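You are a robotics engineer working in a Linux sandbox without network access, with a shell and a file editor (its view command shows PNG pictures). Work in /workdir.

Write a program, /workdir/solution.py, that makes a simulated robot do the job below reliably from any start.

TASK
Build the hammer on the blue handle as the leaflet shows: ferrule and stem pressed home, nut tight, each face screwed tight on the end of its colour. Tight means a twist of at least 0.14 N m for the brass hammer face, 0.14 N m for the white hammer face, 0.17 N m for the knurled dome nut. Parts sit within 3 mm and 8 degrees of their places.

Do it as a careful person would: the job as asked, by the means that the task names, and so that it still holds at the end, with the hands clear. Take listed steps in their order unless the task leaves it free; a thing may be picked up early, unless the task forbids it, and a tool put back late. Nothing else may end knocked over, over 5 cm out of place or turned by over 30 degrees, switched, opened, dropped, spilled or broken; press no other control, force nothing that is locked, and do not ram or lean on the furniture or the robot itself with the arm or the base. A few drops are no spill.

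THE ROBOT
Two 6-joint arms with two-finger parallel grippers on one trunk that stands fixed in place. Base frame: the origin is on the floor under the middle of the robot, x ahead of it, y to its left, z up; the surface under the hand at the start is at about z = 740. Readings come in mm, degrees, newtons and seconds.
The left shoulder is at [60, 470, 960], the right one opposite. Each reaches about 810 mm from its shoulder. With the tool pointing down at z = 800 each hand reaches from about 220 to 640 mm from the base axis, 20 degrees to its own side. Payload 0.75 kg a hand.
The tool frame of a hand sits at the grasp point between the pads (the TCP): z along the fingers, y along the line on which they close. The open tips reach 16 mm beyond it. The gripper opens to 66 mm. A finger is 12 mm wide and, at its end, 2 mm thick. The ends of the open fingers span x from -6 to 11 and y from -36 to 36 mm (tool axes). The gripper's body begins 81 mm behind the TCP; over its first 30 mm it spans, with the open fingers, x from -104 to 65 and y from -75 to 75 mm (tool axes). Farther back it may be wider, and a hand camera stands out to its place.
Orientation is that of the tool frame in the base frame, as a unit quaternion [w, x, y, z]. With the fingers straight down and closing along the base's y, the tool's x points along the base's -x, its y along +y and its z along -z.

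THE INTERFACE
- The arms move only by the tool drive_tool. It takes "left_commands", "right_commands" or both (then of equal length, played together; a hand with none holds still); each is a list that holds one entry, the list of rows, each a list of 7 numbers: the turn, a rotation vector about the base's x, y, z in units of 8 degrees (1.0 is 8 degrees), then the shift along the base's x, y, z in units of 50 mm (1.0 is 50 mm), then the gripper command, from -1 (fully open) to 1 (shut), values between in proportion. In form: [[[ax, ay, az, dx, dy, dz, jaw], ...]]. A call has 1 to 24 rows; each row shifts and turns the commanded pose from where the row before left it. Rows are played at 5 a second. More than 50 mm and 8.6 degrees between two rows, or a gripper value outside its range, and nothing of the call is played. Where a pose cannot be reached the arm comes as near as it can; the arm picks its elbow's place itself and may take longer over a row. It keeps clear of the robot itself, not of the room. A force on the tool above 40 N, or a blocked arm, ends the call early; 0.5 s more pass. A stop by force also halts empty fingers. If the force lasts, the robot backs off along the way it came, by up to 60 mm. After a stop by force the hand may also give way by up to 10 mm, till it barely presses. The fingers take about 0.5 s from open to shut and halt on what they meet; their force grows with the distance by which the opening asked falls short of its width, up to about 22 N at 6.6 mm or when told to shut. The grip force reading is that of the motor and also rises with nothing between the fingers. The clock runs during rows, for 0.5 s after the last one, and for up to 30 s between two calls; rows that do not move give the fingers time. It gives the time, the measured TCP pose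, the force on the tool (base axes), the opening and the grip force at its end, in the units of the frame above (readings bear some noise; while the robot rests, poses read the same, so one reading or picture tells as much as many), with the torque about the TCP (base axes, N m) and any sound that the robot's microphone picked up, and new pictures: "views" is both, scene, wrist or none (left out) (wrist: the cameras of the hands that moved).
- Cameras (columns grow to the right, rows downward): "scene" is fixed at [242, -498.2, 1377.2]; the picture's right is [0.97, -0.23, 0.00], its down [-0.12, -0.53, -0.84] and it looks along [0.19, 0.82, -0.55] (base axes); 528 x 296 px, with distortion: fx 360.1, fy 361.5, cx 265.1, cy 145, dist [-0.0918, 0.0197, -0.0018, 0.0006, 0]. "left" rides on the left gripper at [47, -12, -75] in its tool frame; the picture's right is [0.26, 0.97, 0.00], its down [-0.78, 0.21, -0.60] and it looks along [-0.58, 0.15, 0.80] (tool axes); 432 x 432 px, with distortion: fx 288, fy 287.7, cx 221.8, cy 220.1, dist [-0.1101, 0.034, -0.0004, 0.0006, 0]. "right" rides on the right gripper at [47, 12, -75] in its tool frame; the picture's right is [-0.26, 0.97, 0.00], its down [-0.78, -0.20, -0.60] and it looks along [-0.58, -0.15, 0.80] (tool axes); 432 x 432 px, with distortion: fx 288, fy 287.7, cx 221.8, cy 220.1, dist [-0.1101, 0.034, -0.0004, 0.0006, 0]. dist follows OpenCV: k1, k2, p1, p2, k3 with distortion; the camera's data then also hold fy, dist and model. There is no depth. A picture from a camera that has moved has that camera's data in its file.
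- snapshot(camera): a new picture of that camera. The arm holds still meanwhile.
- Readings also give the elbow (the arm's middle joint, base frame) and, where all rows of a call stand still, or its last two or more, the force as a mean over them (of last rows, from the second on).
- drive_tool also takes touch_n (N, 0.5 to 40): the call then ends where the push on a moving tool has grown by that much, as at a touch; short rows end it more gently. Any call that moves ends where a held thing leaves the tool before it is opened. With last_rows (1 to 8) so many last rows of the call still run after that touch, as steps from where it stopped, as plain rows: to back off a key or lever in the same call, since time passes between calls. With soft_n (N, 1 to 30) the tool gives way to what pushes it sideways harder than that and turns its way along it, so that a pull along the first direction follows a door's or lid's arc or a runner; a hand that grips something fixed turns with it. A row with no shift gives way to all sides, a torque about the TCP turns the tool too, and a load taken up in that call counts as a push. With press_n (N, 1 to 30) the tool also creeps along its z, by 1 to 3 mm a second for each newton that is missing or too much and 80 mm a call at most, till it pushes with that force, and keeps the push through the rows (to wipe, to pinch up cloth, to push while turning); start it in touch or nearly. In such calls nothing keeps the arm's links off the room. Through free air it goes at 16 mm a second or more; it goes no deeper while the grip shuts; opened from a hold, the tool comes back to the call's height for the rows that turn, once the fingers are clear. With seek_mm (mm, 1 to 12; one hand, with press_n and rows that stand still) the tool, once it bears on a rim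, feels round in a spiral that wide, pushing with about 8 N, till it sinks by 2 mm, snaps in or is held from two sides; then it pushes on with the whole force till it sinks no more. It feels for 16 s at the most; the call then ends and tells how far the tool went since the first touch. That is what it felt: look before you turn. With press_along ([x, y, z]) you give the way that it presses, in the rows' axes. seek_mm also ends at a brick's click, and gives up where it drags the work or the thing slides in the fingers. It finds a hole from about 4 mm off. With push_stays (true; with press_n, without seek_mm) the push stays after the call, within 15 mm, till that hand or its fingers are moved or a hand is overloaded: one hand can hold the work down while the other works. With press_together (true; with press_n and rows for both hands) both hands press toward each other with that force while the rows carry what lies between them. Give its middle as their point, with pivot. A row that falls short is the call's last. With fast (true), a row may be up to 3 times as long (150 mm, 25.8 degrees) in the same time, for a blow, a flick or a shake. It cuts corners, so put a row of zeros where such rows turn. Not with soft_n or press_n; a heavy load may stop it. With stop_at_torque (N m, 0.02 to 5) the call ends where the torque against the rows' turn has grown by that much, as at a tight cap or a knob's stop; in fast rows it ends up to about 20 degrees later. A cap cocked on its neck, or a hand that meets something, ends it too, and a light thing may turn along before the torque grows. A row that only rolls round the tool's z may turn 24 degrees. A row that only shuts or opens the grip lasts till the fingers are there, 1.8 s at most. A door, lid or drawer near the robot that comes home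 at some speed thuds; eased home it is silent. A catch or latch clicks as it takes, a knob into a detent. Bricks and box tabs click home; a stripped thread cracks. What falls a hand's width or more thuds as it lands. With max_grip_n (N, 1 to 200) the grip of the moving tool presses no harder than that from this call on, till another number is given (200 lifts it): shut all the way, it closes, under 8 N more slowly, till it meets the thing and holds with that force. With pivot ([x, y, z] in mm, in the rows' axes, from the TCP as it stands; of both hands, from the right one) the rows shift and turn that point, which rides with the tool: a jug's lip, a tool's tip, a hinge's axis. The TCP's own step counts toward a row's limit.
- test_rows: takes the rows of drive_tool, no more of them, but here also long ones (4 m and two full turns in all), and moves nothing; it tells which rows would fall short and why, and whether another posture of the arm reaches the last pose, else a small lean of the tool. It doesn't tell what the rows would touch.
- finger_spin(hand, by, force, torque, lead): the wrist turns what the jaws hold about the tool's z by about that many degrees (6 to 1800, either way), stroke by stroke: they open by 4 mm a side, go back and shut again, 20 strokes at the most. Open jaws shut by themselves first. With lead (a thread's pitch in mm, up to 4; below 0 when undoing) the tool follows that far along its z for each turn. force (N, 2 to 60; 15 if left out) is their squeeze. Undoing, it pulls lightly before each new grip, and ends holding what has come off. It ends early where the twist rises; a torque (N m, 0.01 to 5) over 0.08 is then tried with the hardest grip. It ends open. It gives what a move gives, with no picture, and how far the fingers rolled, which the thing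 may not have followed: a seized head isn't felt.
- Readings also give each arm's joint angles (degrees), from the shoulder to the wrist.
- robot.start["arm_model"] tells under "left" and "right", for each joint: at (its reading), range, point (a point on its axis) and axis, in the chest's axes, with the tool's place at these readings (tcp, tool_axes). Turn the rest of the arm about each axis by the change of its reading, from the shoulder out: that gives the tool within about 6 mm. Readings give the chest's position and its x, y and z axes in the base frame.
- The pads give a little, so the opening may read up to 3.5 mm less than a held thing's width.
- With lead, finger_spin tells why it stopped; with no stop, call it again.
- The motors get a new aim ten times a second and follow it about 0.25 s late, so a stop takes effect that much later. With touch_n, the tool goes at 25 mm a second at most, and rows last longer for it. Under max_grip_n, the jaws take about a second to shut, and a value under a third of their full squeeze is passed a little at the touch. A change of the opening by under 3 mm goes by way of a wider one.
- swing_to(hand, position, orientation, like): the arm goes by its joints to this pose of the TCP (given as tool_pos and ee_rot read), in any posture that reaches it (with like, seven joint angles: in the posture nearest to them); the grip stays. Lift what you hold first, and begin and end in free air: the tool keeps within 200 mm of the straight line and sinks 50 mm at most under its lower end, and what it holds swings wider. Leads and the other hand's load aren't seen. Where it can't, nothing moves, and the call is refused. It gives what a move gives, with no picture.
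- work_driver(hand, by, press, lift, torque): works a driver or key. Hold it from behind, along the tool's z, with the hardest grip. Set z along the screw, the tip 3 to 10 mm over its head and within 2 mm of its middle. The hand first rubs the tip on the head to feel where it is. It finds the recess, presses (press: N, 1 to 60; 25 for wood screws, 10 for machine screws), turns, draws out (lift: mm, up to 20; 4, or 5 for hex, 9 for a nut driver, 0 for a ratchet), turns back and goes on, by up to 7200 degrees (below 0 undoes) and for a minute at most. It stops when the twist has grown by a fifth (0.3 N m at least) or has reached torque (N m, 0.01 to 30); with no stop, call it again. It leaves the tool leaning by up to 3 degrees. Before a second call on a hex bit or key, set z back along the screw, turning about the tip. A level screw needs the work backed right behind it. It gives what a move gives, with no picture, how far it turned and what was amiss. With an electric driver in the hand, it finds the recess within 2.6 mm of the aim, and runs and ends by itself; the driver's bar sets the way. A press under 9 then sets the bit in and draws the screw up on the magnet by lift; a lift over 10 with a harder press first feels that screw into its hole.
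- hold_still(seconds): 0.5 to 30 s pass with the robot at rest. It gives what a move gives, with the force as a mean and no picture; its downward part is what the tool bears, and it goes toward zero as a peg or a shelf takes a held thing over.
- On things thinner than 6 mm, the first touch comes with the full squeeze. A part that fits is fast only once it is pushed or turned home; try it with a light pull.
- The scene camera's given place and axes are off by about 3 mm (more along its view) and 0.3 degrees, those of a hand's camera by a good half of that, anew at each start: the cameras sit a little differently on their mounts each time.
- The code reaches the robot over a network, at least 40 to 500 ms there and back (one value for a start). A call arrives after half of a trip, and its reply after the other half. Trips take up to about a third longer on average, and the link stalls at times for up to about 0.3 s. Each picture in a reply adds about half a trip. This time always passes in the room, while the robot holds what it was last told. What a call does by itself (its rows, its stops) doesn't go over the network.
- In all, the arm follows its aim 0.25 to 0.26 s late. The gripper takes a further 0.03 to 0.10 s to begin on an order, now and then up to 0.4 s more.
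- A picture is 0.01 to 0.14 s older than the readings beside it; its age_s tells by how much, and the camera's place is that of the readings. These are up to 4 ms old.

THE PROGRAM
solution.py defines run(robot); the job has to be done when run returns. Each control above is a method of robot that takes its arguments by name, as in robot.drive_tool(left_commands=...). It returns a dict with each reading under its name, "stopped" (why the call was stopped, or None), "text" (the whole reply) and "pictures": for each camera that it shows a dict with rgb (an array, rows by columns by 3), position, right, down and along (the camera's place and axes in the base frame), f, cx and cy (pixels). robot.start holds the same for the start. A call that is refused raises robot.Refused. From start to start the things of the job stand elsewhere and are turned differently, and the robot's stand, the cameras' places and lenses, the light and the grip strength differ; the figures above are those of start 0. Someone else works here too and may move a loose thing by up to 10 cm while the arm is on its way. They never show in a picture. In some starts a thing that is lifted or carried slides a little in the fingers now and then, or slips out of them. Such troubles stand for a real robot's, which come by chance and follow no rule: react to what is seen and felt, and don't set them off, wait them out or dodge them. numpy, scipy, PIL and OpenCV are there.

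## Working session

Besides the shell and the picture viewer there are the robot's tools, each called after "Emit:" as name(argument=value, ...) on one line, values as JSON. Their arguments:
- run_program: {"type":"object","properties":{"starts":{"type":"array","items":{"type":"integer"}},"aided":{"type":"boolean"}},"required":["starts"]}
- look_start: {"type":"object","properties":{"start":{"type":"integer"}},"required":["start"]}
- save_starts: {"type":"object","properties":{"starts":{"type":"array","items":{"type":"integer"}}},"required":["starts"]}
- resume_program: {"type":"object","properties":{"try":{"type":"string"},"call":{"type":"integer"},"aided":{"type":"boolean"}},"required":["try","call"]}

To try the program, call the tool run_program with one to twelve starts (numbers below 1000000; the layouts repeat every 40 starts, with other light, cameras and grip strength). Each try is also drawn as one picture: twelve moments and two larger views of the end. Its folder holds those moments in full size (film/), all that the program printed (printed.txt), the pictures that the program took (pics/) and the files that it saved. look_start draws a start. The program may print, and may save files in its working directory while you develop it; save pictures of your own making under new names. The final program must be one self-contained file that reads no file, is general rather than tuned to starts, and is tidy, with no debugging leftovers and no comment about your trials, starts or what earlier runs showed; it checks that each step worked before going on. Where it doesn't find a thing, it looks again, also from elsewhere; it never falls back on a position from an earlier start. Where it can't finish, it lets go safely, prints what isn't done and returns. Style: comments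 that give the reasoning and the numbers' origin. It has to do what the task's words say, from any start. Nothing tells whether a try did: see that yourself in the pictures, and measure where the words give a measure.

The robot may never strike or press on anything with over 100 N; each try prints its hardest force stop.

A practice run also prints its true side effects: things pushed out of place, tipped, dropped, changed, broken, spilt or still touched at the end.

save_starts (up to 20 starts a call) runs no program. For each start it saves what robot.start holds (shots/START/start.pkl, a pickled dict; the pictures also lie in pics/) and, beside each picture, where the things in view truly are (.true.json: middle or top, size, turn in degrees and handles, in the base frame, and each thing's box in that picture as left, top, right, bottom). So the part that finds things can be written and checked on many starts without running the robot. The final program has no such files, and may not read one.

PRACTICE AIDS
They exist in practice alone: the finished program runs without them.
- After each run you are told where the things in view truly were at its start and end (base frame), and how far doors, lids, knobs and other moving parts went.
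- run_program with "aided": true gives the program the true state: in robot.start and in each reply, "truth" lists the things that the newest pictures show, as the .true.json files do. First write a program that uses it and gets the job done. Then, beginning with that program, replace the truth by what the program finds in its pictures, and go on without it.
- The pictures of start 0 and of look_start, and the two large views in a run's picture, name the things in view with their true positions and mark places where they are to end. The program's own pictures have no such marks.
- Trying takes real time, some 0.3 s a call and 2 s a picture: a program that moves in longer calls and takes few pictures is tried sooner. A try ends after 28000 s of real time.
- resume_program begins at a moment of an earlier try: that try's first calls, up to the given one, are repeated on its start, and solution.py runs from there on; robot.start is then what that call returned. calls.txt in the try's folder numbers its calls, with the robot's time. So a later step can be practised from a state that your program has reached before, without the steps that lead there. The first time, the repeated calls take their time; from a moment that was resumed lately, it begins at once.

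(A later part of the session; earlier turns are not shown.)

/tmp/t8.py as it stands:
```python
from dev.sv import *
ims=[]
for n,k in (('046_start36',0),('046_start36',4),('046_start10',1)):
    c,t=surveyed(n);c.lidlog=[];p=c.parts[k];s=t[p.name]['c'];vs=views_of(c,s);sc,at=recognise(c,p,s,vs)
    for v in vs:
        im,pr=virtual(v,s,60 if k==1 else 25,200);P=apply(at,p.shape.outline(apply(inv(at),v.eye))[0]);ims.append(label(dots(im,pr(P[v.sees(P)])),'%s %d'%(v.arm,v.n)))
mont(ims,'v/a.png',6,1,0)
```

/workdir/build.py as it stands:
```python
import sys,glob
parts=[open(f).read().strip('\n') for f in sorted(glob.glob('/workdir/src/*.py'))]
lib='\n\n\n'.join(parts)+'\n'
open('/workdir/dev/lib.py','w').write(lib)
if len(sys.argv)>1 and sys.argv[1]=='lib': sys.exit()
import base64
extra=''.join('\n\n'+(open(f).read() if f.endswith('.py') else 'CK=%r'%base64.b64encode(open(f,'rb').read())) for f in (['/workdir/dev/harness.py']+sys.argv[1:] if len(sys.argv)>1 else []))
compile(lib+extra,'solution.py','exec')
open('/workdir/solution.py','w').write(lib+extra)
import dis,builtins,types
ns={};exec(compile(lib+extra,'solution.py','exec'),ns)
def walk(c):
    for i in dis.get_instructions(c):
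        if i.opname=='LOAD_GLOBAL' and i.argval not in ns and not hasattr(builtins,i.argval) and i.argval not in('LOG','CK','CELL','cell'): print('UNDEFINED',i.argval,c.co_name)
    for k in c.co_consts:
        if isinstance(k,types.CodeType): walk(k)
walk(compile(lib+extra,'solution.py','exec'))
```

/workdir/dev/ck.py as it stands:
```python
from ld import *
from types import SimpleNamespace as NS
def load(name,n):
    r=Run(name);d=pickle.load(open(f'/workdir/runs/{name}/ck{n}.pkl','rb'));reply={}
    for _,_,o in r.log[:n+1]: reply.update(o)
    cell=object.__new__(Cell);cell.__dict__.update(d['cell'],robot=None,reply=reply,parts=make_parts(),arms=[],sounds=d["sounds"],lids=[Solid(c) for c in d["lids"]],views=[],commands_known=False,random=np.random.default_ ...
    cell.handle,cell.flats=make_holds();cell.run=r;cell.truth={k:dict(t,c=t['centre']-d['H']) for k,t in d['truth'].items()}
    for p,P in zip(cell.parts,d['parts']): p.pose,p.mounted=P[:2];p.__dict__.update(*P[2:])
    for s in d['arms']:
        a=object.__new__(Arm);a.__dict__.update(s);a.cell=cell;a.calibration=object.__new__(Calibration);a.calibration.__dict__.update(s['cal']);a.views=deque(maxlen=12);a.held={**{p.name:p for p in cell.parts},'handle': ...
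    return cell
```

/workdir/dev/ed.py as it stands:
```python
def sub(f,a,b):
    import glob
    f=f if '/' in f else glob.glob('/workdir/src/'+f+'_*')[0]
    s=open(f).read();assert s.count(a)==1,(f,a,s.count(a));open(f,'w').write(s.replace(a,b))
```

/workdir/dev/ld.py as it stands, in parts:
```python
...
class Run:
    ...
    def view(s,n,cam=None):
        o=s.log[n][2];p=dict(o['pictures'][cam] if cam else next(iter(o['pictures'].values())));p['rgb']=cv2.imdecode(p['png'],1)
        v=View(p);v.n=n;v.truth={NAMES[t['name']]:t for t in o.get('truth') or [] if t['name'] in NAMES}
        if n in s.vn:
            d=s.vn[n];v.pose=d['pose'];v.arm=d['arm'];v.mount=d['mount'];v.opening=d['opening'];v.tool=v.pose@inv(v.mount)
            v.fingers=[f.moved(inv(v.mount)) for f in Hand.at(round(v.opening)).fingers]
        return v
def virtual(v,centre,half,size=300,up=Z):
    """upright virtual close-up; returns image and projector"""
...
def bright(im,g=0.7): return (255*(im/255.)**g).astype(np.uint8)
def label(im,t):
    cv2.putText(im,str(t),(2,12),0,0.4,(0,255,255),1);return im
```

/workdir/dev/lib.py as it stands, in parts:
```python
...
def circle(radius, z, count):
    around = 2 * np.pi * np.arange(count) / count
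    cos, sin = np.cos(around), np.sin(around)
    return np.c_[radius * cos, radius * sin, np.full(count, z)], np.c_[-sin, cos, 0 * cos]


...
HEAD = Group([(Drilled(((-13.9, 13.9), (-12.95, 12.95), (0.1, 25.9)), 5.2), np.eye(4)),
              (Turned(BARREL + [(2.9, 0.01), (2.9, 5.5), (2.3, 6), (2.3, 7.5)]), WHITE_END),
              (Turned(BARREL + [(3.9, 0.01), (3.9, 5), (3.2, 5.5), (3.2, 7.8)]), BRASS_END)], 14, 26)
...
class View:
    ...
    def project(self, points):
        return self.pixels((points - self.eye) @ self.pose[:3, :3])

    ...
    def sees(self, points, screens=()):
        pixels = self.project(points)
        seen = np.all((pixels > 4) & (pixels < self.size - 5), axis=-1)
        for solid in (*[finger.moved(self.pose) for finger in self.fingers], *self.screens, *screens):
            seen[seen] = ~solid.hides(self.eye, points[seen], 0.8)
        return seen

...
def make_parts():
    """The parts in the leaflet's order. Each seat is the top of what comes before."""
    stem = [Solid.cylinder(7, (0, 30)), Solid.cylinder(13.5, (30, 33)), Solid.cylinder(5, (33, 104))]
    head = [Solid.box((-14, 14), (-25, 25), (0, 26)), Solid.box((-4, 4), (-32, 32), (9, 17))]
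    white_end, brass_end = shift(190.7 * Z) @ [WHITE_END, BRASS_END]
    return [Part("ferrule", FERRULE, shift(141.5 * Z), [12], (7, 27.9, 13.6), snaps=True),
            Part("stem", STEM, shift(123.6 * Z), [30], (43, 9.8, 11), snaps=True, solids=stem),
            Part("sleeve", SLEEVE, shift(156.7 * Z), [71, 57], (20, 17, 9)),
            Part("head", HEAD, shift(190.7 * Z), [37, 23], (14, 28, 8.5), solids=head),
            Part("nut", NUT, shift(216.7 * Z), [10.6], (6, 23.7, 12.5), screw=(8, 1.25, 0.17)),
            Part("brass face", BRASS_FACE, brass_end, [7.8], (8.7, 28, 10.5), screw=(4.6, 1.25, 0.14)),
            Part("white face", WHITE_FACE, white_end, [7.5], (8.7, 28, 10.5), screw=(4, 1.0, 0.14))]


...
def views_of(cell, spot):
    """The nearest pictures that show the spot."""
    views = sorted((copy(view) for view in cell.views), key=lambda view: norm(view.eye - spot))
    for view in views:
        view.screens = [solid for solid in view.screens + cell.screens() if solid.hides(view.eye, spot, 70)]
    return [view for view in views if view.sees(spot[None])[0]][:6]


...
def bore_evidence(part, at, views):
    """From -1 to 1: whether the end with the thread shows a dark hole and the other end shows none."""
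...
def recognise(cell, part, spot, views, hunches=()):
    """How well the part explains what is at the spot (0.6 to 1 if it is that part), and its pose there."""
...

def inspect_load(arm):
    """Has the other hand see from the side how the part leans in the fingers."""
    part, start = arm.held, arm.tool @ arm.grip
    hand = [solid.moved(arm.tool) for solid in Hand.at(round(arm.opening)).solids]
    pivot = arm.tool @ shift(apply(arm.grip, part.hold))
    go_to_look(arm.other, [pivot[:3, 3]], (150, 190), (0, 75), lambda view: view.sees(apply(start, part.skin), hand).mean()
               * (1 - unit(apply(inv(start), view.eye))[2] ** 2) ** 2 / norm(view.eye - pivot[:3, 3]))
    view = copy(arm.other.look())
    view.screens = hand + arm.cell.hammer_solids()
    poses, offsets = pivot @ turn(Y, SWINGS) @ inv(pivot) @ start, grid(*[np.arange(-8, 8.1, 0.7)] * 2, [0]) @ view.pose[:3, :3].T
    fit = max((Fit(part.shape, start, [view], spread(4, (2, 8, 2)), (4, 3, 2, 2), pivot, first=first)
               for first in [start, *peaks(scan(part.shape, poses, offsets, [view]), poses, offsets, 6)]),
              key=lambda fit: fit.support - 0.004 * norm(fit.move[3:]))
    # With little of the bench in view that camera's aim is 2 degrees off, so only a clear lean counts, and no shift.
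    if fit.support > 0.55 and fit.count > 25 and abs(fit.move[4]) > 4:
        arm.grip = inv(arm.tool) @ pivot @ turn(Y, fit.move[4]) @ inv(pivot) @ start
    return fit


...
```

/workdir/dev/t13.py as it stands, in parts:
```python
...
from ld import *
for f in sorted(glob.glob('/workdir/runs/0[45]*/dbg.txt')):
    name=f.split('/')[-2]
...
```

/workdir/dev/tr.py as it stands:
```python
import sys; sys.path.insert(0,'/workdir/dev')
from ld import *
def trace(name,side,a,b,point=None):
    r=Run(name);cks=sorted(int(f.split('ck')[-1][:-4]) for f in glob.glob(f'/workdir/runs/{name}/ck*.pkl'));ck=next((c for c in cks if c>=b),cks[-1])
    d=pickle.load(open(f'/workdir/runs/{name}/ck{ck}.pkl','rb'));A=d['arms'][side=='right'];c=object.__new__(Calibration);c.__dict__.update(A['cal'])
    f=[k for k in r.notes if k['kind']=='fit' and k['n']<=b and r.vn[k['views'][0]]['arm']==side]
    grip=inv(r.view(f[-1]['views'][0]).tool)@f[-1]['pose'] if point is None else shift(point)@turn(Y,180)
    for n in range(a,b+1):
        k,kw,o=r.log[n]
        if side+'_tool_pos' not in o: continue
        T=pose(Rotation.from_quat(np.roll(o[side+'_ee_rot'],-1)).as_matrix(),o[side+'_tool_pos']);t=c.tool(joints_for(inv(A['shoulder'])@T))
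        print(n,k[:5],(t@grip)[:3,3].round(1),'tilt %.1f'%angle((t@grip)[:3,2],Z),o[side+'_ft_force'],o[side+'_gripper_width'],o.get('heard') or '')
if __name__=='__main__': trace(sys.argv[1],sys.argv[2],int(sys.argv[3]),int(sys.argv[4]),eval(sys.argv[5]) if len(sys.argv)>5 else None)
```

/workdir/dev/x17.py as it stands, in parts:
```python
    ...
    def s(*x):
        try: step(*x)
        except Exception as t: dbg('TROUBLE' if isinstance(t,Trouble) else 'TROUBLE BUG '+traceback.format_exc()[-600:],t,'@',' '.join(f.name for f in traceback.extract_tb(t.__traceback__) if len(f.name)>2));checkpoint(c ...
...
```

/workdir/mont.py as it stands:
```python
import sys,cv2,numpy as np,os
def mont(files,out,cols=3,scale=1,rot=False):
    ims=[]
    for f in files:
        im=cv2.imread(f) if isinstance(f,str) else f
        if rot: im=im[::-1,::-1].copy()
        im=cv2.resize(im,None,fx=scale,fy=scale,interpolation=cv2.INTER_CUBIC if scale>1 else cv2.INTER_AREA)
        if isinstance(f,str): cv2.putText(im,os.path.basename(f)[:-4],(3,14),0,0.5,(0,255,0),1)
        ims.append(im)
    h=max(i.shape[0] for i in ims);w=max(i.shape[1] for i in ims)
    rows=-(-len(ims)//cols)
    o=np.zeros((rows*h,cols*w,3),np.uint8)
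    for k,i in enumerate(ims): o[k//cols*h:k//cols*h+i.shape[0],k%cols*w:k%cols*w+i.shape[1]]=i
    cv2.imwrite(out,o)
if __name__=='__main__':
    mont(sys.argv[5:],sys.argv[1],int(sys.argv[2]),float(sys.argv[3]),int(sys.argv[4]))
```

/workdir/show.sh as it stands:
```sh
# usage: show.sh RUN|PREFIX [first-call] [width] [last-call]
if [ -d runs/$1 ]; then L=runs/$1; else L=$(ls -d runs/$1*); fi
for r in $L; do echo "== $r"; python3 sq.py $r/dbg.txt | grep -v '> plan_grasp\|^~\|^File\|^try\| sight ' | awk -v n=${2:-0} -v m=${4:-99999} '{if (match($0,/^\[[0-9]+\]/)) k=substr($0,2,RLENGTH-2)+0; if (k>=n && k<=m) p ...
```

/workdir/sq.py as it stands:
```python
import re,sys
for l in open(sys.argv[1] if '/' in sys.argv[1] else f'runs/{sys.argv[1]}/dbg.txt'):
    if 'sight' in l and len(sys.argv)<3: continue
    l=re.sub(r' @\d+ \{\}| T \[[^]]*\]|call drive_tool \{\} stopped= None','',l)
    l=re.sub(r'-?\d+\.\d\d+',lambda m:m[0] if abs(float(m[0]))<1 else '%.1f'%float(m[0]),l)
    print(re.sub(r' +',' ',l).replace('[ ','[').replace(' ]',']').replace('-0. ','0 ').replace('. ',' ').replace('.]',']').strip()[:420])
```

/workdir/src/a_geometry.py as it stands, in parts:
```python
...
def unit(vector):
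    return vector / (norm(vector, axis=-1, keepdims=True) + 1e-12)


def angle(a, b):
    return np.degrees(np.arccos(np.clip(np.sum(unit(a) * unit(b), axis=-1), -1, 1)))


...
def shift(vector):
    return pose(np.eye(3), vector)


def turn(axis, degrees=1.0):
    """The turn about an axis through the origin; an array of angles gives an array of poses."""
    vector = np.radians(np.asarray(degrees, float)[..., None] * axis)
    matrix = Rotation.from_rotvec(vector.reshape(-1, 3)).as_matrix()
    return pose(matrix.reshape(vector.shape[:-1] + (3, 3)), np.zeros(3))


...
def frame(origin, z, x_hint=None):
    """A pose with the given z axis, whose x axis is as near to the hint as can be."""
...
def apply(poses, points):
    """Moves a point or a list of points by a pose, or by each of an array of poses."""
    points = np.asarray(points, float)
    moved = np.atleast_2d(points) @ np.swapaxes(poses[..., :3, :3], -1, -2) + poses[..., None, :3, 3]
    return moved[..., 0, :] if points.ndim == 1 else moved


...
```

```bash
cd /workdir && bash show.sh 054_start30 117 190 250; python3 dev/tr.py 054_start30 left 140 178 | awk 'NR%2==1'; bash show.sh 054_start6 585 200 625;  bash show.sh 054_start14 120 200 160
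```

```text
== runs/054_start30
[117] hammer l 406 0.59 [0.15 -0.18 -1.4] [-0.14 -0.16 203.9] TRUTH head [42 -135 21] t
[117] gap sleeve 0.5 sup 0.72 ang 76 sleeve [1 0 174] tilt 0 yaw -20.0
[117] DONE sleeve
[117] checkpoint 117
[117] > locate head t 264
[117] < plan_grasp 9.7 right pitch 76 open 46
[122] seen head 265 0.70 [0 -0.4 -0.3]
[122] > take right head t 275
[128] inhand right at [-12.9 0.96 18.2] pitch 75.8 w 27.7 234 0.55 centre [38.7 -137.0 58.3] tilt 90.0 TRUTH head [39 -137 58] tilt 88 yaw -19.0
[128] > hand_over right t 284
[130] inhand right at [-13.8 -0.7 19.3] pitch 102.3 w 27.4 206 0.56 centre [-43.1 29.1 151.0] tilt 66.0 TRUTH head [-42 30 150] tilt 66 yaw -4.0
[134] seen head 221 0.66 [1 0.3 2.2]
[134] > take left head t 297
[143] inhand left at [4.1 0.07 8.2] pitch 30.9 w 25.8 225 0.62 centre [-41.9 31.2 151.0] tilt 62.0 TRUTH head [-42 31 150] tilt 66 yaw -7.0
[143] > bring left t 313
[145] inhand left at [4.1 0.21 8.2] pitch 30.9 w 25.8 225 0.72 centre [-3.5 0.19 253.8] tilt 2.4 TRUTH head [-3 0 253] tilt 90 yaw -2.0
[146] hammer l 0 0.0 [0 0 -1.4] [0 0 203.7] TRUTH head [-3 0 253] tilt
[147] > pass_ledge left t 321
[178] TROUBLE the head does not go on @ slide_on lower pass_ledge
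[178] checkpoint 178
[181] > bring left t 389
[183] inhand left at [4.1 0.25 8.3] pitch 30.7 w 25.8 225 0.73 centre [-0.37 -1.2 262.8] tilt 0.4 TRUTH head [0 -2 262] tilt 89 yaw -1.0
[184] hammer l 0 0.0 [0 0 -1.4] [0 0 203.7] TRUTH head [0 -2 263] tilt
[186] > pass_ledge left t 394
[217] TROUBLE the head does not go on @ slide_on lower pass_ledge
[217] checkpoint 217
[220] > put_down left t 462
[222] inhand left at [4.1 0.15 8.3] pitch 30.9 w 25.8 226 0.71 centre [-49.5 122.7 58.4] tilt 1.2 TRUTH head [-49 122 58] tilt 90 yaw -59.0
[226] > locate head t 475
[242] match NEAR head 0.77 [-49 124 14] 5 e 0.9 t 89/90
[242] < plan_grasp 9.6 left pitch 90 open 46
[247] seen head 243 0.79 [-0.4 0.2 -0.3]
[247] > take left head t 533
140 drive [-50.5  24.2 145.7] tilt 62.9 [6.1, -0.8, 0.5] 25.8 
142 drive [-51.3  24.3 145.1] tilt 63.0 [2.8, -1.4, -0.2] 25.8 
147 drive [ -0.4   0.3 231.2] tilt 0.4 [11.9, -9.7, 0.4] 25.8 
149 drive [  0.8  -1.8 229.1] tilt 0.3 [1.1, 0.4, 6.6] 25.8 
151 drive [ -0.2  -2.3 229.1] tilt 0.1 [-3.1, 3.2, 6.2] 25.8 
153 drive [ -1.7  -0.4 228.9] tilt 0.7 [-1.4, 1.3, 5.3] 25.8 
155 drive [  0.2  -0.1 229.1] tilt 0.8 [-5.4, 4.3, 4.3] 25.8 
157 drive [  0.8  -0.5 229. ] tilt 0.6 [0.4, 0.4, 6.4] 25.8 
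159 drive [ -1.2   0.5 228.8] tilt 0.9 [-5.1, 4.1, 5.4] 25.8 
161 drive [  0.6  -0.9 229.2] tilt 0.6 [-4.1, 3.4, 6.5] 25.8 
163 drive [ -1.    0.3 228.8] tilt 0.8 [-4.6, 5.2, 4.3] 25.8 
165 drive [  0.4  -0.9 229. ] tilt 0.6 [-1.8, 1.4, 5.9] 25.8 
167 drive [ -1.6  -0.6 228.8] tilt 0.6 [-4.6, 3.9, 3.9] 25.8 
169 drive [ -0.4  -0.6 229.1] tilt 0.5 [-7.3, 6.4, 2.9] 25.8 
171 drive [  1.9  -1.3 229.1] tilt 0.9 [-0.4, -0.3, 5.3] 25.8 
173 drive [ -1.4  -0.7 228.9] tilt 0.4 [-6.7, 6.8, 3.7] 25.8 
175 drive [ -1.3  -3.7 229. ] tilt 0.3 [-7.0, 6.9, 3.9] 25.8 
177 drive [ -0.9  -1.7 229. ] tilt 0.3 [-4.6, 4.1, 4.6] 25.8 
== runs/054_start6
[587] inhand left at [1.4 -0.13 10.7] pitch 0.2 w 26.6 57 0.96 centre [-32.2 -181.2 250.8] tilt 87.9 TRUTH white face [-31 -182 249] tilt 92 yaw 56.0
[594] inspect white face 105 0.81 [-0.47 1.6 0.64 2.2 10.3 -0.41] centre [-0.58 60.2 202.8] tilt 82.9 yaw 7.2 TRUTH white face [-1 60 201] tilt 91 yaw 178.0
[594] > steady right head white face t 1017
[597] hammer r 565 0.64 [-0.09 -0.38 -1.2] [-1.3 -0.36 204.7] TRUTH head [-2 0 204] tilt
[597] > take right head t 1024
[601] > start_thread left t 1032
[601] > bring left t 1032
[601] TROUBLE the white face cannot be put on as it lies in the left hand @ screw_on start_thread bring seat_for
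[601] checkpoint 601
[606] > put_down left t 1039
[610] inhand left at [0.78 0.15 10.9] pitch 9.4 w 26.6 54 0.8 centre [-33.1 159.6 54.9] tilt 1.2 TRUTH white face [-33 160 53] tilt 170 yaw 49.0
[614] > locate white face t 1060
[614] < plan_grasp 0.6 left pitch 0 open 46
[617] seen white face 77 0.88 [1.7 2.1 0.8]
[617] > take left white face t 1063
[625] inhand left at [1.6 -0.11 8.4] pitch 1.0 w 26.6 61 0.92 centre [-33.8 162.7 54.4] tilt 0.4 TRUTH white face [-34 163 53] tilt 180 yaw 47.0
== runs/054_start14
[120] hammer l 383 0.63 [0.04 0.12 0.05] [0.54 -0.02 203.5] TRUTH head [42 -135 21] t
[120] gap sleeve 1.2 sup 0.81 ang 81 sleeve [0 0 174] tilt 0 yaw 145.0
[120] DONE sleeve
[120] checkpoint 120
[120] > locate head t 270
[120] < plan_grasp 5.2 right pitch 10 open 46
[124] seen head 269 0.76 [-0.4 0.3 0.5]
[124] > take right head t 280
[137] TROUBLE the head is no longer in the right hand @ slide_on fetch pick glide follow play
[137] checkpoint 137
[138] call swing_to {'hand': 'left'} stopped= stopped (right hand): the held thing left the tool; the commanded pose is now the measured one stopped (right hand): the held thing left the tool; the com
[141] > locate head t 303
[158] match NEAR head 0.84 [40 -139 21] 5 e 0.2 t 0/90
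[158] < plan_grasp 5.1 right pitch 10 open 46
```

```bash
cd /workdir && grep -H "\] inspect" runs/05[2-4]_*/dbg.txt | sed 's/runs\///;s/\/dbg.txt//' | python3 -c "
import sys,re
n=0
for l in sys.stdin:
    m=[float(x) for x in re.findall(r'\[([^\]]*)\]',l)[1].split()];n+=1
    if abs(m[4])>3.5: print(re.sub(r'\s+',' ',l)[:220])
print(n)"; sed -n 1,215p src/h_finding.py
```

```text
052_start17:[502] inspect nut 85 0.27 [-1.12 2.72 1.53 -0.09 -4.96 -0.02] centre [ -4.22 1.71 255.37] tilt 4.6 yaw 32.7 TRUTH nut [ -3. 8. 274.] tilt 7 yaw -13.0 
052_start23:[280] inspect nut 79 0.91 [ 1.94 -0.28 0.44 -0.14 4.04 -0.05] centre [ 1.19 0.16 262.87] tilt 4.6 yaw 11.2 TRUTH nut [ 1. 2. 262.] tilt 5 yaw 85.0 
052_start36:[224] inspect nut 93 0.75 [-0.23 0.37 -1.68 -0.65 14.91 -0.25] centre [ -2.6 2.5 261.87] tilt 15.0 yaw 28.5 TRUTH nut [ -1. 2. 261.] tilt 13 yaw -93.0 
052_start36:[597] inspect white face 87 0.86 [ 2.17 -0.84 1.56 -0.31 5.63 0.02] centre [ 1.28 60.78 199.12] tilt 87.0 yaw 4.9 TRUTH white face [ -2. 61. 199.] tilt 91 yaw 179.0 
052_start39:[438] inspect nut 58 0.85 [ 1.32 1.14 -1.56 0.31 4.57 0.05] centre [ -3.42 -1.44 256.67] tilt 5.0 yaw 29.8 TRUTH nut [ -2. 0. 256.] tilt 5 yaw 96.0 
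053_start26:[260] inspect nut 79 0.43 [ 1.73 -1.58 -3.07 -0.89 -7.28 -0.45] centre [ 2.31 1.26 259.85] tilt 7.5 yaw 29.5 TRUTH nut [ 3. 2. 270.] tilt 2 yaw 67.0 
053_start26:[313] inspect nut 78 0.40 [ 2.3 -1.66 -5.44 1.79 -7.28 0.9 ] centre [ 2.59 1.84 266.3 ] tilt 6.8 yaw 2.2 TRUTH nut [ 2. 3. 277.] tilt 3 yaw 65.0 
053_start33:[268] inspect nut 66 0.90 [ 0.19 0.79 1.1 -1.21 -6.52 -0.6 ] centre [ -4.2 -4.09 258.32] tilt 6.6 yaw 26.7 TRUTH nut [ -3. -3. 257.] tilt 5 yaw -69.0 
053_start35:[224] inspect nut 60 0.84 [ 1.16 -0.5 -1. 1.57 -4.13 0.71] centre [ 2.5 4.65 259.18] tilt 3.9 yaw -3.5 TRUTH nut [ 3. 5. 258.] tilt 2 yaw -38.0 
053_start9:[199] inspect nut 65 0.93 [ 0.12 -0.46 -0.92 0.09 -3.74 0.02] centre [ 0.3 1.7 268.32] tilt 3.6 yaw -5.1 TRUTH nut [ 1. 2. 267.] tilt 2 yaw 12.0 
053_start9:[668] inspect white face 103 0.81 [ 6.54 0.07 1.69 -0.33 4. 0.04] centre [ 1.63 55.28 200.79] tilt 88.3 yaw 3.5 TRUTH white face [ -5. 56. 202.] tilt 90 yaw -1.0 
054_start14:[798] inspect white face 87 0.90 [ 3.17 -0.75 1.49 0.13 4.98 -0. ] centre [ 2.17 60.54 201.41] tilt 89.3 yaw 4.4 TRUTH white face [ 0. 61. 202.] tilt 89 yaw 179.0 
054_start30:[643] inspect brass face 117 0.68 [-5.11 -0.28 1.88 0.06 -4.8 0. ] centre [ -1.94 -60.83 207.58] tilt 94.8 yaw -1.0 TRUTH brass face [ 0. -61. 203.] tilt 91 yaw 178.0 
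054_start6:[594] inspect white face 105 0.81 [-0.47 1.56 0.64 2.22 10.3 -0.41] centre [ -0.58 60.18 202.82] tilt 82.9 yaw 7.2 TRUTH white face [ -1. 60. 201.] tilt 91 yaw 178.0 
054_start71:[1034] inspect white face 77 0.81 [ 3.43 0.53 0.89 0.01 4.37 -0.01] centre [ 0.7 57. 201.38] tilt 88.0 yaw 3.7 TRUTH white face [ -1. 57. 201.] tilt 91 yaw 178.0 
89
# ------------------------------------------------------------------------------------- finding

SURE, FAIR = 0.76, 0.6  # scores of a match: wrong parts stay below 0.7, and mostly below 0.6
BOARD_POINTS = grid(range(-125, 100, 25), range(-220, 221, 20), [0])


def floor_points(cell, spacing):
    """Where a loose part can lie: between the table's edge, the leaflet, the bottles and the cloths."""
    points = grid(np.arange(-180, 200, spacing), np.arange(-360, 370, spacing), [0])
    points[:, 2] = cell.height(points)
    return points[gaps(points + 10 * Z, [Leaflet.solid.moved(cell.leaflet), Bench.handle, *Bench.fixtures], 20) > 5]


def heading(azimuth, elevation):
    return (turn(Z, azimuth) @ turn(Y, -np.asarray(elevation)))[..., :3, 0]


def viewpoints(arm, cameras):
    """The postures for those of the camera poses that the arm can take up well clear of everything."""
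    postures = arm.calibration.joints(cameras.reshape(-1, 4, 4) @ inv(arm.mount))
    postures = postures[leeway(postures) > 3]
    solids = arm.cell.solids() + arm.other.solids() + [Bench.unseen for part in arm.cell.missing if part.shape is STEM]
    return postures[arm.clearance(postures, solids, WIDE_OPEN) >= Arm.TRAVEL_GAP] if len(postures) else postures


def calibrate(arm):
    """Looks at the bench from four postures that differ in every joint, so that the joints' errors come apart."""
    side = 1 if arm.name == "left" else -1
    for x, y, distance, elevation, azimuth, roll in ((-20, 90, 400, 75, 130, 0), (-20, 60, 350, 60, 150, 60),
                                                     (-30, 0, 380, 70, 100, -60), (-40, 130, 300, 88, 100, 100)):
        outward = heading(side * azimuth + np.array([-20, 0, 20]), elevation)
        cameras = frame((x, side * y, 0) + distance * outward, -outward)[:, None] @ turn(Z, np.arange(0, 360, 20))
        postures = viewpoints(arm, cameras)
        if len(postures):
            arm.travel(postures[abs(postures[:, 5] - roll).argmin()])
            arm.snapshot()
    arm.find_mount(arm.views)
    for view in arm.views:
        arm.sight_bench(view)
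    arm.cell.views += arm.views


def go_to_look(arm, targets, distances, elevations, worth):
    """Points the camera at one of the targets from where the picture is worth most, set against the way there."""
    cell, random, trial = arm.cell, arm.cell.random, copy(arm.views[-1])
    if not arm.other.held:
        cell.park(arm.other)
    trial.fingers, trial.screens = arm.fingers_in_view(WIDE_OPEN), cell.screens()

    def gain(posture):
        trial.pose = arm.calibration.tool(posture) @ arm.mount
        return worth(trial) / (3000 + sweep(posture, arm.joints))

    outward = heading(random.uniform(0, 360, 600), random.uniform(*elevations, 600))
    eyes = random.choice(targets, 600) + random.uniform(*distances, (600, 1)) * outward
    cameras = frame(eyes, -outward) @ turn(Z, random.uniform(0, 360, 600))
    arm.travel(max(viewpoints(arm, cameras), key=gain, default=cell.PARK[arm.name]))
    if arm.jaw > -1 and not arm.held:
        arm.open(WIDE_OPEN)


def look_round(arm):
    """Takes three pictures of the places that have been seen least, those on and near the mat first."""
    cell = arm.cell
    points = floor_points(cell, 20) + 6 * Z
    for _ in range(3):
        wanted = 0.5 ** (sum(view.sees(points, cell.screens()) for view in cell.views) + Bench.mat.distance(points) / 70)
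        go_to_look(arm, points, (280, 300), (60, 90),
                   lambda view: np.sum(wanted * view.sees(points) / norm(points - view.eye, axis=1) ** 3))
        cell.views.append(arm.look())


def look_closely(cell, spot):
    """Takes three pictures of the spot from nearby, each from another side."""
    arm, sides = min(cell.arms, key=lambda arm: norm(arm.calibration.shoulder[:3, 3] - spot)), [-Z]
    for _ in range(3):
        go_to_look(arm, [spot], (180, 260), (50, 85), lambda view: view.sees(spot + circle(20, 0, 12)[0]).mean()
                   * min(angle(view.eye - spot, np.array(sides)).min(), 45) / norm(view.eye - spot))
        cell.views.append(arm.look())
        sides.append(cell.views[-1].eye - spot)


def find_leaflet(cell):
    poses = [Leaflet.stood(155, yaw) for yaw in range(-6, 7, 2)]
    offsets = grid(range(-30, 60, 2), range(-40, 41, 3), [0])
    start = peaks(scan(Leaflet, poses, offsets, cell.views), poses, offsets, 1)[0]
    fit = Fit(Leaflet, start, cell.views, spread((3, 5, 3), (0.5, 0.5, 2)), (4, 3, 2))
    if fit.support > 0.6:
        cell.leaflet = fit.pose


def roundness(view, points, radii=(10, 12.5, 15)):
    """How much of a ring of edges, of one of those radii, the picture shows round each point."""
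    pixels, sizes, edges = view.project(points), np.outer(radii, view.focal[0] / apply(inv(view.pose), points)[:, 2]), []
    for a in np.radians(np.arange(0, 360, 22.5)):
        across = cv2.GaussianBlur(view.contours @ np.float32([np.cos(2 * a), np.sin(2 * a)]), (0, 0), 0.7).clip(0) ** 2
        u, v = np.rint(pixels + sizes[..., None] * (np.cos(a), np.sin(a))).clip(0, view.size - 1).astype(int).T
        edges.append(cv2.dilate(across, np.ones((3, 3)))[v, u].max(axis=1))
    return np.mean(edges, axis=0)


def glint(view, points):
    """How clear a narrow white highlight is at each point: bare steel has one, however it lies."""
    narrow = cv2.morphologyEx(view.rgb.min(axis=2), cv2.MORPH_TOPHAT, np.ones((7, 7)))
    u, v = np.rint(view.project(points)).astype(int).T
    return cv2.dilate(narrow, np.ones((5, 5)))[v, u].clip(0, 80)


def likely_spots(cell, cue, count):
    """The free places where the pictures agree best on that cue."""
    points = (floor_points(cell, 3) + np.outer((7, 12, 17, 25, 33), Z)[:, None]).reshape(-1, 3)
    points = points[gaps(points, cell.screens() + cell.loose_solids() + cell.lids, 10) > 4]
    totals, counts = np.zeros((2, len(points)))
    for view in cell.views:
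        seen = view.sees(points, cell.screens())
        totals[seen] += cue(view, points[seen])
        counts += seen
    scores = totals / (counts + 0.5)
    for _ in range(count):
        spot = points[scores.argmax()]
        scores[norm((points - spot)[:, :2], axis=1) < 20] = 0
        if gaps(spot, cell.loose_solids(), 10) > 4:
            yield spot


def views_of(cell, spot):
    """The nearest pictures that show the spot."""
    views = sorted((copy(view) for view in cell.views), key=lambda view: norm(view.eye - spot))
    for view in views:
        view.screens = [solid for solid in view.screens + cell.screens() if solid.hides(view.eye, spot, 70)]
    return [view for view in views if view.sees(spot[None])[0]][:6]


def shade(views, channel, points):
    """By how much a colour channel is higher at the points than on the board, which shares their light."""
    steps = []
    for view in views:
        both = [view.project(some[view.sees(some)]) for some in (BOARD_POINTS, points)]
        if all(map(len, both)):
            steps += list(np.diff([np.percentile(sample(view.channels[channel], some[None]), 75) for some in both]))
    return np.median(steps or [0])


def miscolour(part, at, views):
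    """By how much the colours speak against the part in that pose.

    Brass and copper are at least 0.3 redder than the board, steel and white no redder at all.
    White is at least 0.22 brighter than the board, steel at most 0.1.
    """
    if part.shape is HEAD:
        white, brass = (shade(views, REDDER, apply(at @ end, circle(11, -2, 16)[0])) for end in (WHITE_END, BRASS_END))
        return 0.15 * (white > brass)
    surface = apply(at, np.concatenate([circle(radius, z, int(radius) + 1)[0] for radius, z in part.shape.stations]))
    red, bright = (shade(views, channel, surface) - 0.15 for channel in (REDDER, BRIGHTER))
    if part.shape in (FERRULE, SLEEVE, BRASS_FACE):
        return max(-red, 0)
    return max(red, 0, {NUT: bright, WHITE_FACE: -bright}.get(part.shape, 0))


def attitudes(shape):
    """The ways it can be turned, about 20 degrees apart, in one group for each tilt."""
    if shape is HEAD:
        return [turn(Z, np.arange(-90, 90, 15)) @ turn(Y, tilt) for tilt in (0, 90)]
    counts = {tilt: int(16 * np.sin(np.radians(tilt))) + 1 for tilt in np.linspace(0, 180, 9)}
    return [turn(Z, 360 * np.arange(count) / count) @ turn(Y, tilt) for tilt, count in counts.items()]


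def best_of_scan(views, shape, poses, offsets):
    return peaks(scan(shape, poses, offsets, views[:5], 1.2), poses, offsets, 1)[0]


def guesses(cell, part, spot, views, thorough=False):
    """Rough poses in which the part could lie at the spot: the best for each tilt, or for every attitude."""
    steps, best = np.arange(-6, 7, 2), partial(best_of_scan, views)
    if part.shape is STEM:  # too long for coarse turns: first a piece of its shank, then the place along that
        shank = best(SHANK, shift(spot) @ np.concatenate(attitudes(SHANK)[:5]) @ shift(-15 * Z), grid(*[steps[1:-1]] * 3))
        shank = Fit(SHANK, shank, views, spread(3, 10), (4, 3, 2), shank @ shift(15 * Z)).pose
        slides = np.outer(np.arange(-80, 11, 1.5), shank[:3, 2])
        return [best(STEM, [shank], slides), best(STEM, [shank @ shift(30 * Z) @ turn(X, 180)], -slides),
                best(STEM, [shift([*spot[:2], cell.height(spot)])], grid(steps, steps, [0]))]
    floors = cell.height(spot + circle(16, 0, 12)[0])  # at a step it may rest on either level or between them
    offsets = grid(steps, steps, np.arange(floors.min(), min(floors.max(), spot[2]) + 1, 2))
    groups = [shift(spot * (1, 1, 0)) @ poses @ shift(-part.middle) for poses in attitudes(part.shape)]
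    return [best(part.shape, shift(-np.outer(apply(poses, part.skin)[..., 2].min(axis=1), Z)) @ poses, offsets)
            for poses in (np.concatenate(groups)[:, None] if thorough else groups)]


def unrest(cell, part, at):
    """By how many mm the part in that pose is sunk into something, or would have to tip till it bears on something."""
    points = apply(at, np.concatenate([solid.skin(2.5) for solid in part.solids]))
    room = gaps(points, cell.surroundings(cell.parts) + cell.hammer_solids(), 6)
    room = np.minimum(room, gaps(points, cell.loose_solids([part]), 6).clip(0))  # a neighbour may have been pushed aside
    sides = (points - apply(at, part.middle)) @ circle(1, 0, 8)[0].T > -3
    return max(-room.min(), *[room[side].min() for side in sides.T])


def bore_evidence(part, at, views):
    """From -1 to 1: whether the end with the thread shows a dark hole and the other end shows none."""
    votes = [0]
    for view, (height, sign) in itertools.product(views, ((0, 1), (part.shape.length, -1))):
        if sign * unit(apply(inv(at), view.eye))[2] < -0.25:
            rings = view.project(apply(at, np.r_[circle(1.5, height, 12)[0], circle(7.5, height, 12)[0]]))
            hole, rim = np.median(sample(view.channels[BRIGHTER], rings.reshape(2, 12, 2)), axis=(1, 2))
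            votes.append(sign * np.clip((rim - hole) / 0.2 - 1, -1, 1))
    return np.mean(votes)


def recognise(cell, part, spot, views, hunches=()):
    """How well the part explains what is at the spot (0.6 to 1 if it is that part), and its pose there."""
    def judged(start):
        fit = Fit(part.shape, start, views, spread(2, 12), (4, 3, 2, 2), start @ shift(part.middle))
        score = fit.support - 0.05 * max(unrest(cell, part, fit.pose) - 1.5, 0) - 0.12 * max(3 - len(views), 0)
        score -= 1.5 * max(0.2 - scan(part.shape, [fit.pose], np.zeros((1, 3)), views).max(), 0)  # mere clutter
        score += 0.05 * (part.shape is FERRULE)  # some of its outline is lost in the shade of its bore
        if part.torque:
```

```bash
cd /workdir && sed -n 215,300p src/h_finding.py; grep -n "match.*head" runs/054_start30/dbg.txt | head -4 | cut -c1-120; grep -h "match.*head" runs/05[1-4]_*/dbg.txt | awk '{print $NF}' | sort | uniq -c | sort -rn | head -20; cat dev/t8.py | head -30
```

```text
        if part.torque:
            score += 0.1 * bore_evidence(part, fit.pose, views) - 0.05
        return score - 1.5 * miscolour(part, fit.pose, views) if score > 0.2 else score, fit.pose

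    if not views:
        return 0.0, shift(spot)
    best = max(map(judged, [*guesses(cell, part, spot, views), *hunches]), key=itemgetter(0))
    # A fit can catch on the edges of a highlight, above all on the nut's dome. So a fair one has all
    # other attitudes as its rivals, and is then searched round, either way up.
    if (hunches or part.shape is NUT) and 0.45 < best[0] < SURE + 0.06:
        best = max(best, *map(judged, guesses(cell, part, apply(best[1], part.middle), views, True)), key=itemgetter(0))
    nods, offsets = turn(grid((-5, 0, 5), (-5, 0, 5), [0])), grid(*[np.linspace(-4, 4, 7)] * 3)
    for flips in [turn(X, [0, 180])] * 2:
        if 0.2 < best[0] < SURE:
            around = best[1] @ shift(part.middle) @ nods @ flips[:, None] @ shift(-part.middle)
            best = max(best, *[judged(best_of_scan(views, part.shape, poses, offsets)) for poses in around], key=itemgetter(0))
    return best


def find_parts(cell):
    """Looks through the pictures for the missing parts. A doubtful match counts only after a closer look."""
    def is_open(part, at):
        return part in cell.missing and gaps(apply(at, part.middle), cell.loose_solids(), 10) > 4

    def accept(matches, least):
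        matches.sort(key=itemgetter(0), reverse=True)
        for score, at, part in matches:
            if score > least and is_open(part, at):
                either_way = part.shape in (FERRULE, HEAD)  # pictures do not tell their two ends apart
                part.pose = part.overturned(at) if either_way and at[2, 2] < 0 else at

    def match_far(part, spot, views):
        score, at = recognise(cell, part, spot, views)
        doubtful = part.shape is STEM and at[2, 2] < 0.9  # from afar, any straight edge can pass for a stem that lies
        return min(score, FAIR) if doubtful else score, at, part

    def match_near(part, at, count):
        spot = apply(at, part.middle)
        return (*recognise(cell, part, spot, views_of(cell, spot)[:count], [at]), part)

    far, near = [match_near(part, part.last_pose, 6) for part in cell.missing if part.last_pose is not None], []
    for cue in (roundness, glint):
        for spot in likely_spots(cell, cue, 16 if len(cell.missing) > 2 else 40):
            views = views_of(cell, spot)
            far += [match_far(part, spot, views) for part in cell.missing if cue is roundness or part.shape is STEM]
            accept(far, SURE)
    for score, at, part in far:
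        if score > 0.38 and is_open(part, at) and sum(match[2] is part for match in near) < 3:
            look_closely(cell, apply(at, part.middle))
            near.append(match_near(part, at, 5))
            accept(near, (SURE + FAIR) / 2)
    accept(near, FAIR)


def find_lids(cell):
    for spot in likely_spots(cell, partial(roundness, radii=[LID.radius]), 4):
        fit = Fit(LID, shift([*spot[:2], TABLE_Z]), views_of(cell, spot) or cell.views, spread((4, 4, 0.5), 0.5), (6, 4, 2))
        if fit.support > 0.48 and gaps(fit.pose[:3, 3], cell.lids + [Bench.board], 30) > 20:
            cell.lids.append(Solid.cylinder(LID.radius + 0.5, (TABLE_Z, TABLE_Z + LID.length), *fit.pose[:2, 3]))


def locate(cell, part):
    """Finds what is missing in new pictures, and keeps looking from elsewhere if this part is among it."""
    for count in range(3):
        if part in cell.missing or cell.missing and not count:
            del cell.views[:-14]
            for arm in cell.arms:
                look_round(arm)
            find_parts(cell)
    if part in cell.missing:
        for other in cell.loose:  # it may have been taken for one of these
            cell.forget(other)
        part.mounted = all(other.mounted for other in cell.parts[:cell.parts.index(part)])  # or be on the hammer after all
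        raise Trouble(f"the {part.name} is nowhere to be seen")


def still_there(cell, part, view):
    """Corrects the part's place by the picture. Tells whether it and its neighbours lie as they were thought to."""
    before, missing, view = apply(part.pose, part.middle), cell.missing, copy(view)
    screens = view.screens + cell.screens()
    for other in cell.loose:
        view.screens = screens + cell.loose_solids([other])
        fit = search_near(other.shape, other.pose, [view], spread((2.5, 2.5, 0.3), (0.5, 0.5, 3)),
                          shift(apply(other.pose, other.middle)))
        if fit.count > 50 and fit.support < (0.42 if other is part else 0.25):
            cell.forget(other)
20:[41] match  head 0.78 [  42. -135.   22.] 6 e 1.0 t 95/90
157:[242] match NEAR head 0.77 [-49. 124.  14.] 5 e 0.9 t 89/90
     40 0/90
      7 89/90
      3 90/90
      2 92/90
      2 1/90
      1 95/90
      1 94/90
      1 93/90
      1 91/90
      1 7/108
      1 4/90
      1 2/90
      1 18/108
import sys; sys.path.insert(0,'/workdir/dev')
from ld import *
for name in sys.argv[1:]:
    r=Run(name);P={p.name:p for p in make_parts()}
    for n in r.notes:
        if n['kind']=='fit': last=n
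        if n['kind']=='inspect':
            part=P[n['name']];tool=n['tool'];grip=inv(r.view(last['views'][0]).tool)@last['pose'];start=tool@grip
            view=r.view(n['of']);view.screens=[s.moved(tool) for s in Hand.at(round(n['opening'])).solids];pivot=tool@shift(apply(grip,part.hold))
            poses, offsets = pivot @ turn(Y, SWINGS) @ inv(pivot) @ start, grid(*[np.arange(-8, 8.1, 0.7)] * 2, [0]) @ view.pose[:3, :3].T
            fit = max((Fit(part.shape, start, [view], spread(4, (2, 8, 2)), (4, 3, 2, 2), pivot, first=first) for first in [start, *peaks(scan(part.shape, poses, offsets, [view]), poses, offsets, 6)]), key=lambda fit: fit.support - 0.004 * norm(fit.move[3:]))
            print(name,n['name'],fit.count,'%.2f'%fit.support,fit.move.round(1))
```

```bash
cd /workdir && rm -f v/* && cat > dev/t14.py <<'E'
import sys; sys.path.insert(0,'/workdir/dev')
from ld import *
ims=[]
for name in sys.argv[1:]:
    r=Run(name);s=next(k for k in r.notes if k['kind']=='survey');c=np.array([42,-135,21.])
    vs=sorted([v for v in (r.view(n) for n in s['views']) if v.sees(c[None])[0]],key=lambda v:norm(v.eye-c))[:6]
    for v in vs:
        im,pr=virtual(v,c,36,210);ims.append(label(bright(im),f'{v.n} {norm(v.eye-c):.0f}'))
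    for k in r.notes:
        if k['kind']=='near' and k['name']=='head':
            for n in (k['views']*2)[:6]:
                v=r.view(n);im,pr=virtual(v,k['spot'],36,210);ims.append(label(bright(im),f'{v.n} {norm(v.eye-k["spot"]):.0f}'))
mont(ims[:24],'/workdir/v/h.png',6,1,0)
E
python3 dev/t14.py 054_start30 054_start0
```

```text
(no output)
```

View /workdir/v/h.png

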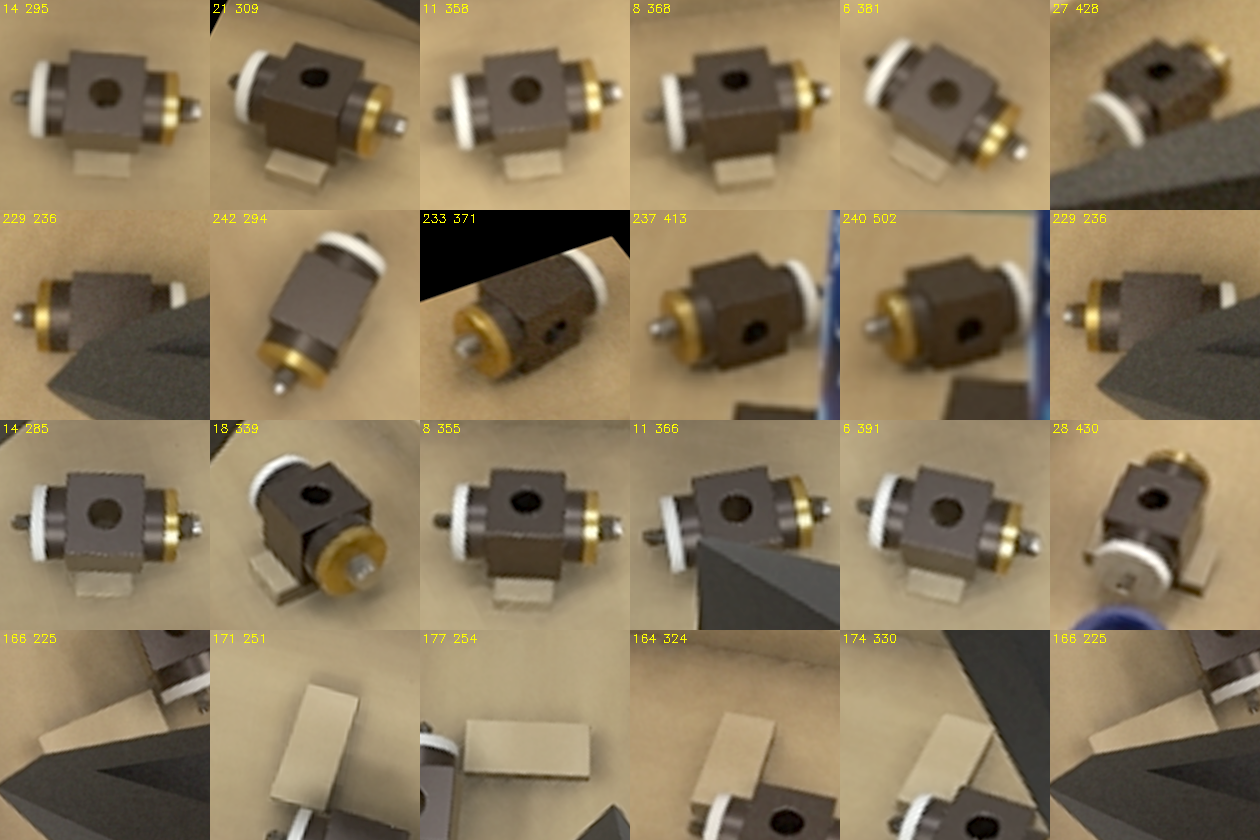

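```bash
cd /workdir && grep -n "^def frame" -A8 src/a_geometry.py && python3 - <<'E'
import sys;sys.path.insert(0,'dev')
from ed import sub
sub('h','''    """From -1 to 1: whether the end with the thread shows a dark hole and the other end shows none."""
    votes = [0]
    for view, (height, sign) in itertools.product(views, ((0, 1), (part.shape.length, -1))):
        if sign * unit(apply(inv(at), view.eye))[2] < -0.25:
            rings = view.project(apply(at, np.r_[circle(1.5, height, 12)[0], circle(7.5, height, 12)[0]]))
''','''    """From -1 to 1: whether the sides where the bore opens show a dark hole and the others show none."""
    votes, sides = [0], [(-Z, 1), (Z, 1), (-X, -1), (X, -1)] if part.shape is HEAD else [(-Z, 1), (Z, -1)]
    for view, (outward, sign) in itertools.product(views, sides):
        side = at @ frame(part.middle + outward * part.shape.length / 2, outward)
        if unit(apply(inv(side), view.eye))[2] > 0.25:
            rings = view.project(apply(side, np.r_[circle(1.5, 0, 12)[0], circle(7.5, 0, 12)[0]]))
''')
sub('h','''        if part.torque:
            score += 0.1 * bore''','''        if part.torque or part.shape is HEAD:
            score += 0.1 * bore''')
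sub('k','''        inspect_load(arm)
        steady''','''        if is_nut:  # its band is too short to keep it square between the pads
            inspect_load(arm)
        steady''')
sub('f','(43, 9.8, 11)','(44, 9.8, 11)')
E
python3 build.py lib; cat > dev/t15.py <<'E'
import sys; sys.path.insert(0,'/workdir/dev')
from ck import *
for f in sorted(glob.glob(sys.argv[1])):
    name=f.split('/')[-1]
    n=min(int(x.split('ck')[-1][:-4]) for x in glob.glob(f+'/ck*.pkl'))
    c=load(name,n);r=c.run;s=next(k for k in r.notes if k['kind']=='survey');p=c.parts[3]
    c.views=[r.view(n) for n in s['views']];spot=apply(p.pose,p.middle);views=views_of(c,spot)
    sc,at=recognise(c,p,spot,views)
    print(name,'%.2f tilt %.0f'%(sc,angle(at[:3,2],Z)),'ev %.2f other %.2f'%(bore_evidence(p,at,views),bore_evidence(p,at@shift(p.middle)@turn(Y,90)@shift(-p.middle),views)),end=' | ')
E
(python3 dev/t15.py '/workdir/runs/053*' > /tmp/a.txt &); python3 dev/t15.py '/workdir/runs/054*'; sleep 5; cat /tmp/a.txt
```

```text
75:def frame(origin, z, x_hint=None):
76-    """A pose with the given z axis, whose x axis is as near to the hint as can be."""
77-    z = unit(np.asarray(z, float))
78-    if x_hint is None:
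79-        x_hint = np.where(abs(z[..., :1]) < 0.9, X, Y)
80-    y = unit(np.cross(z, x_hint))
81-    return pose(np.stack(np.broadcast_arrays(np.cross(y, z), y, z), axis=-1), origin)
82-
83-
054_start0 0.93 tilt 0 ev 0.91 other -0.91 | 054_start12 0.79 tilt 1 ev 0.75 other -0.75 | 054_start14 0.90 tilt 0 ev 0.90 other -0.90 | 054_start26 0.90 tilt 1 ev 0.92 other -0.92 | 054_start30 0.88 tilt 1 ev 0.89 other -0.89 | 054_start5 0.84 tilt 1 ev 0.88 other -0.88 | 054_start57 0.92 tilt 0 ev 0.89 other -0.89 | 054_start6 0.88 tilt 0 ev 0.91 other -0.91 | 054_start71 0.90 tilt 0 ev 0.91 other -0.91 | 053_start17 0.93 tilt 1 ev 0.91 other -0.91 | 053_start20 0.86 tilt 1 ev 0.92 other -0.92 | 053_start26 0.92 tilt 1 ev 0.92 other -0.92 | 053_start31 0.88 tilt 0 ev 0.91 other -0.91 | 053_start32 0.77 tilt 1 ev 0.88 other -0.88 | 053_start33 0.87 tilt 0 ev 0.90 other -0.90 | 053_start35 0.86 tilt 0 ev 0.90 other -0.90 | 053_start4 0.91 tilt 0 ev 0.90 other -0.90 | 053_start9 0.90 tilt 0 ev 0.89 other -0.89 | 
```

```bash
cd /workdir && cat > dev/t16.py <<'E'
import sys,re,os;sys.path.insert(0,'/workdir/dev')
from ld import *
pts=[];N=0;worst=[]
for f in sorted(glob.glob(sys.argv[1])):
    r=Run(f.split('/')[-1]);N+=1
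    H=next(np.array(t['centre'])+(10,0,-7) for _,_,o in r.log for t in o.get('truth') or [] if t['name']=='hammer parts board')
    last=dict(r.log[0][2])
    for n,(k,kw,o) in enumerate(r.log):
        for side in('left','right'):
            if side+'_commands' in kw:
                rows=np.array(kw[side+'_commands'][0])
                if rows[0,6]==1 and 4<last[side+'_gripper_width']<30 and norm(np.cumsum(rows[:,3:6],0),axis=1).max()>0.5:
                    p=np.array(last[side+'_tool_pos'])-H+50*np.cumsum(rows[:,3:6],0);pts.append(p)
                    if np.sum((p[:,0]<-120)&(p[:,2]>90))>5: worst.append((r.name[4:],n,p[0].round(),p[p[:,0].argmin()].round(),p[-1].round()))
        last.update(o)
p=np.concatenate(pts)
h=np.histogram2d(p[:,2],p[:,0],[[-20,90,180,260,600],[-500,-177,-135,-100,-70,-40,0,50,300]])[0]/N
print(h.round(1))
for w in worst[:25]: print(*w)
E
python3 dev/t16.py '/workdir/runs/054*'
```

```text
[[ 0.   7.  32.1 45.6 19.2 25.3 15.9  5.1]
 [ 0.6  1.4 13.7 16.9 15.9 12.7  4.6  5.8]
 [ 0.3  0.4  2.9  7.6 11.8 67.1 40.4  2.8]
 [ 0.   0.1  3.6  5.8 12.3 46.3 15.7  2.9]]
start12 869 [-94.  12.  54.] [-185.   55.  161.] [-154.   56.  255.]
start26 850 [  5. -80. 269.] [-167.  -17.  122.] [-167.  -17.  122.]
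start30 786 [-130. -243.   43.] [-146. -194.   64.] [-133.  -98.  126.]
start30 787 [-130.  -89.  131.] [-131.  -76.  133.] [-84. -10. 131.]
```

```bash
cd /workdir && grep -h "call " runs/05[1-4]_*/dbg.txt | sed 's/^\[[0-9]*\] *//; s/[0-9]\+/N/g' | cut -c1-170 | sort | uniq -c | sort -rn | head -30; grep -c "leant" runs/05[1-4]_*/dbg.txt | grep -v ":0"; ls runs/054_start0 | head -30
```

```text
     73 call drive_tool {} stopped= None heard: snap
     11 call drive_tool {} stopped= stopped in row N (right hand): the held thing left the tool; the commanded pose is now the measured one stopped in row N (right hand): the hel
     11 call drive_tool {} stopped= stopped in row N (left hand): the held thing left the tool; the commanded pose is now the measured one stopped in row N (left hand): the held 
      2 call drive_tool {} stopped= None heard: thud
      2 Traceback (most recent call last):
      1 call swing_to {'hand': 'left'} stopped= stopped (right hand): the held thing left the tool; the commanded pose is now the measured one stopped (right hand): the held thin
      1 call drive_tool {} stopped= stopped in row N (left hand): the held thing left the tool; the commanded pose is now the measured one heard: thud, thud, thud | stopped in ro
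      1 call drive_tool {} stopped= stopped in row N (left hand): the force on the tool passed its limit at N N (the readings are from after the stop); the commanded pose is now 
      1 call drive_tool {} stopped= None heard: pop
      1 N [N]    call drive_tool {} stopped= stopped in row N (left hand): the held thing left the tool; the commanded pose is now the measured one stopped in row N (left hand): 
      1 N N N N N N N N [N]    call drive_tool {} stopped= stopped in row N (left hand): the held thing left the tool; the commanded pose is now the measured one stopped in row N
calls.txt
ck104.pkl
ck133.pkl
ck153.pkl
ck256.pkl
ck40.pkl
ck534.pkl
ck546.pkl
ck74.pkl
ck746.pkl
ck899.pkl
dbg.txt
film
film.png
log.pkl
pics
printed.txt
solution.py
```

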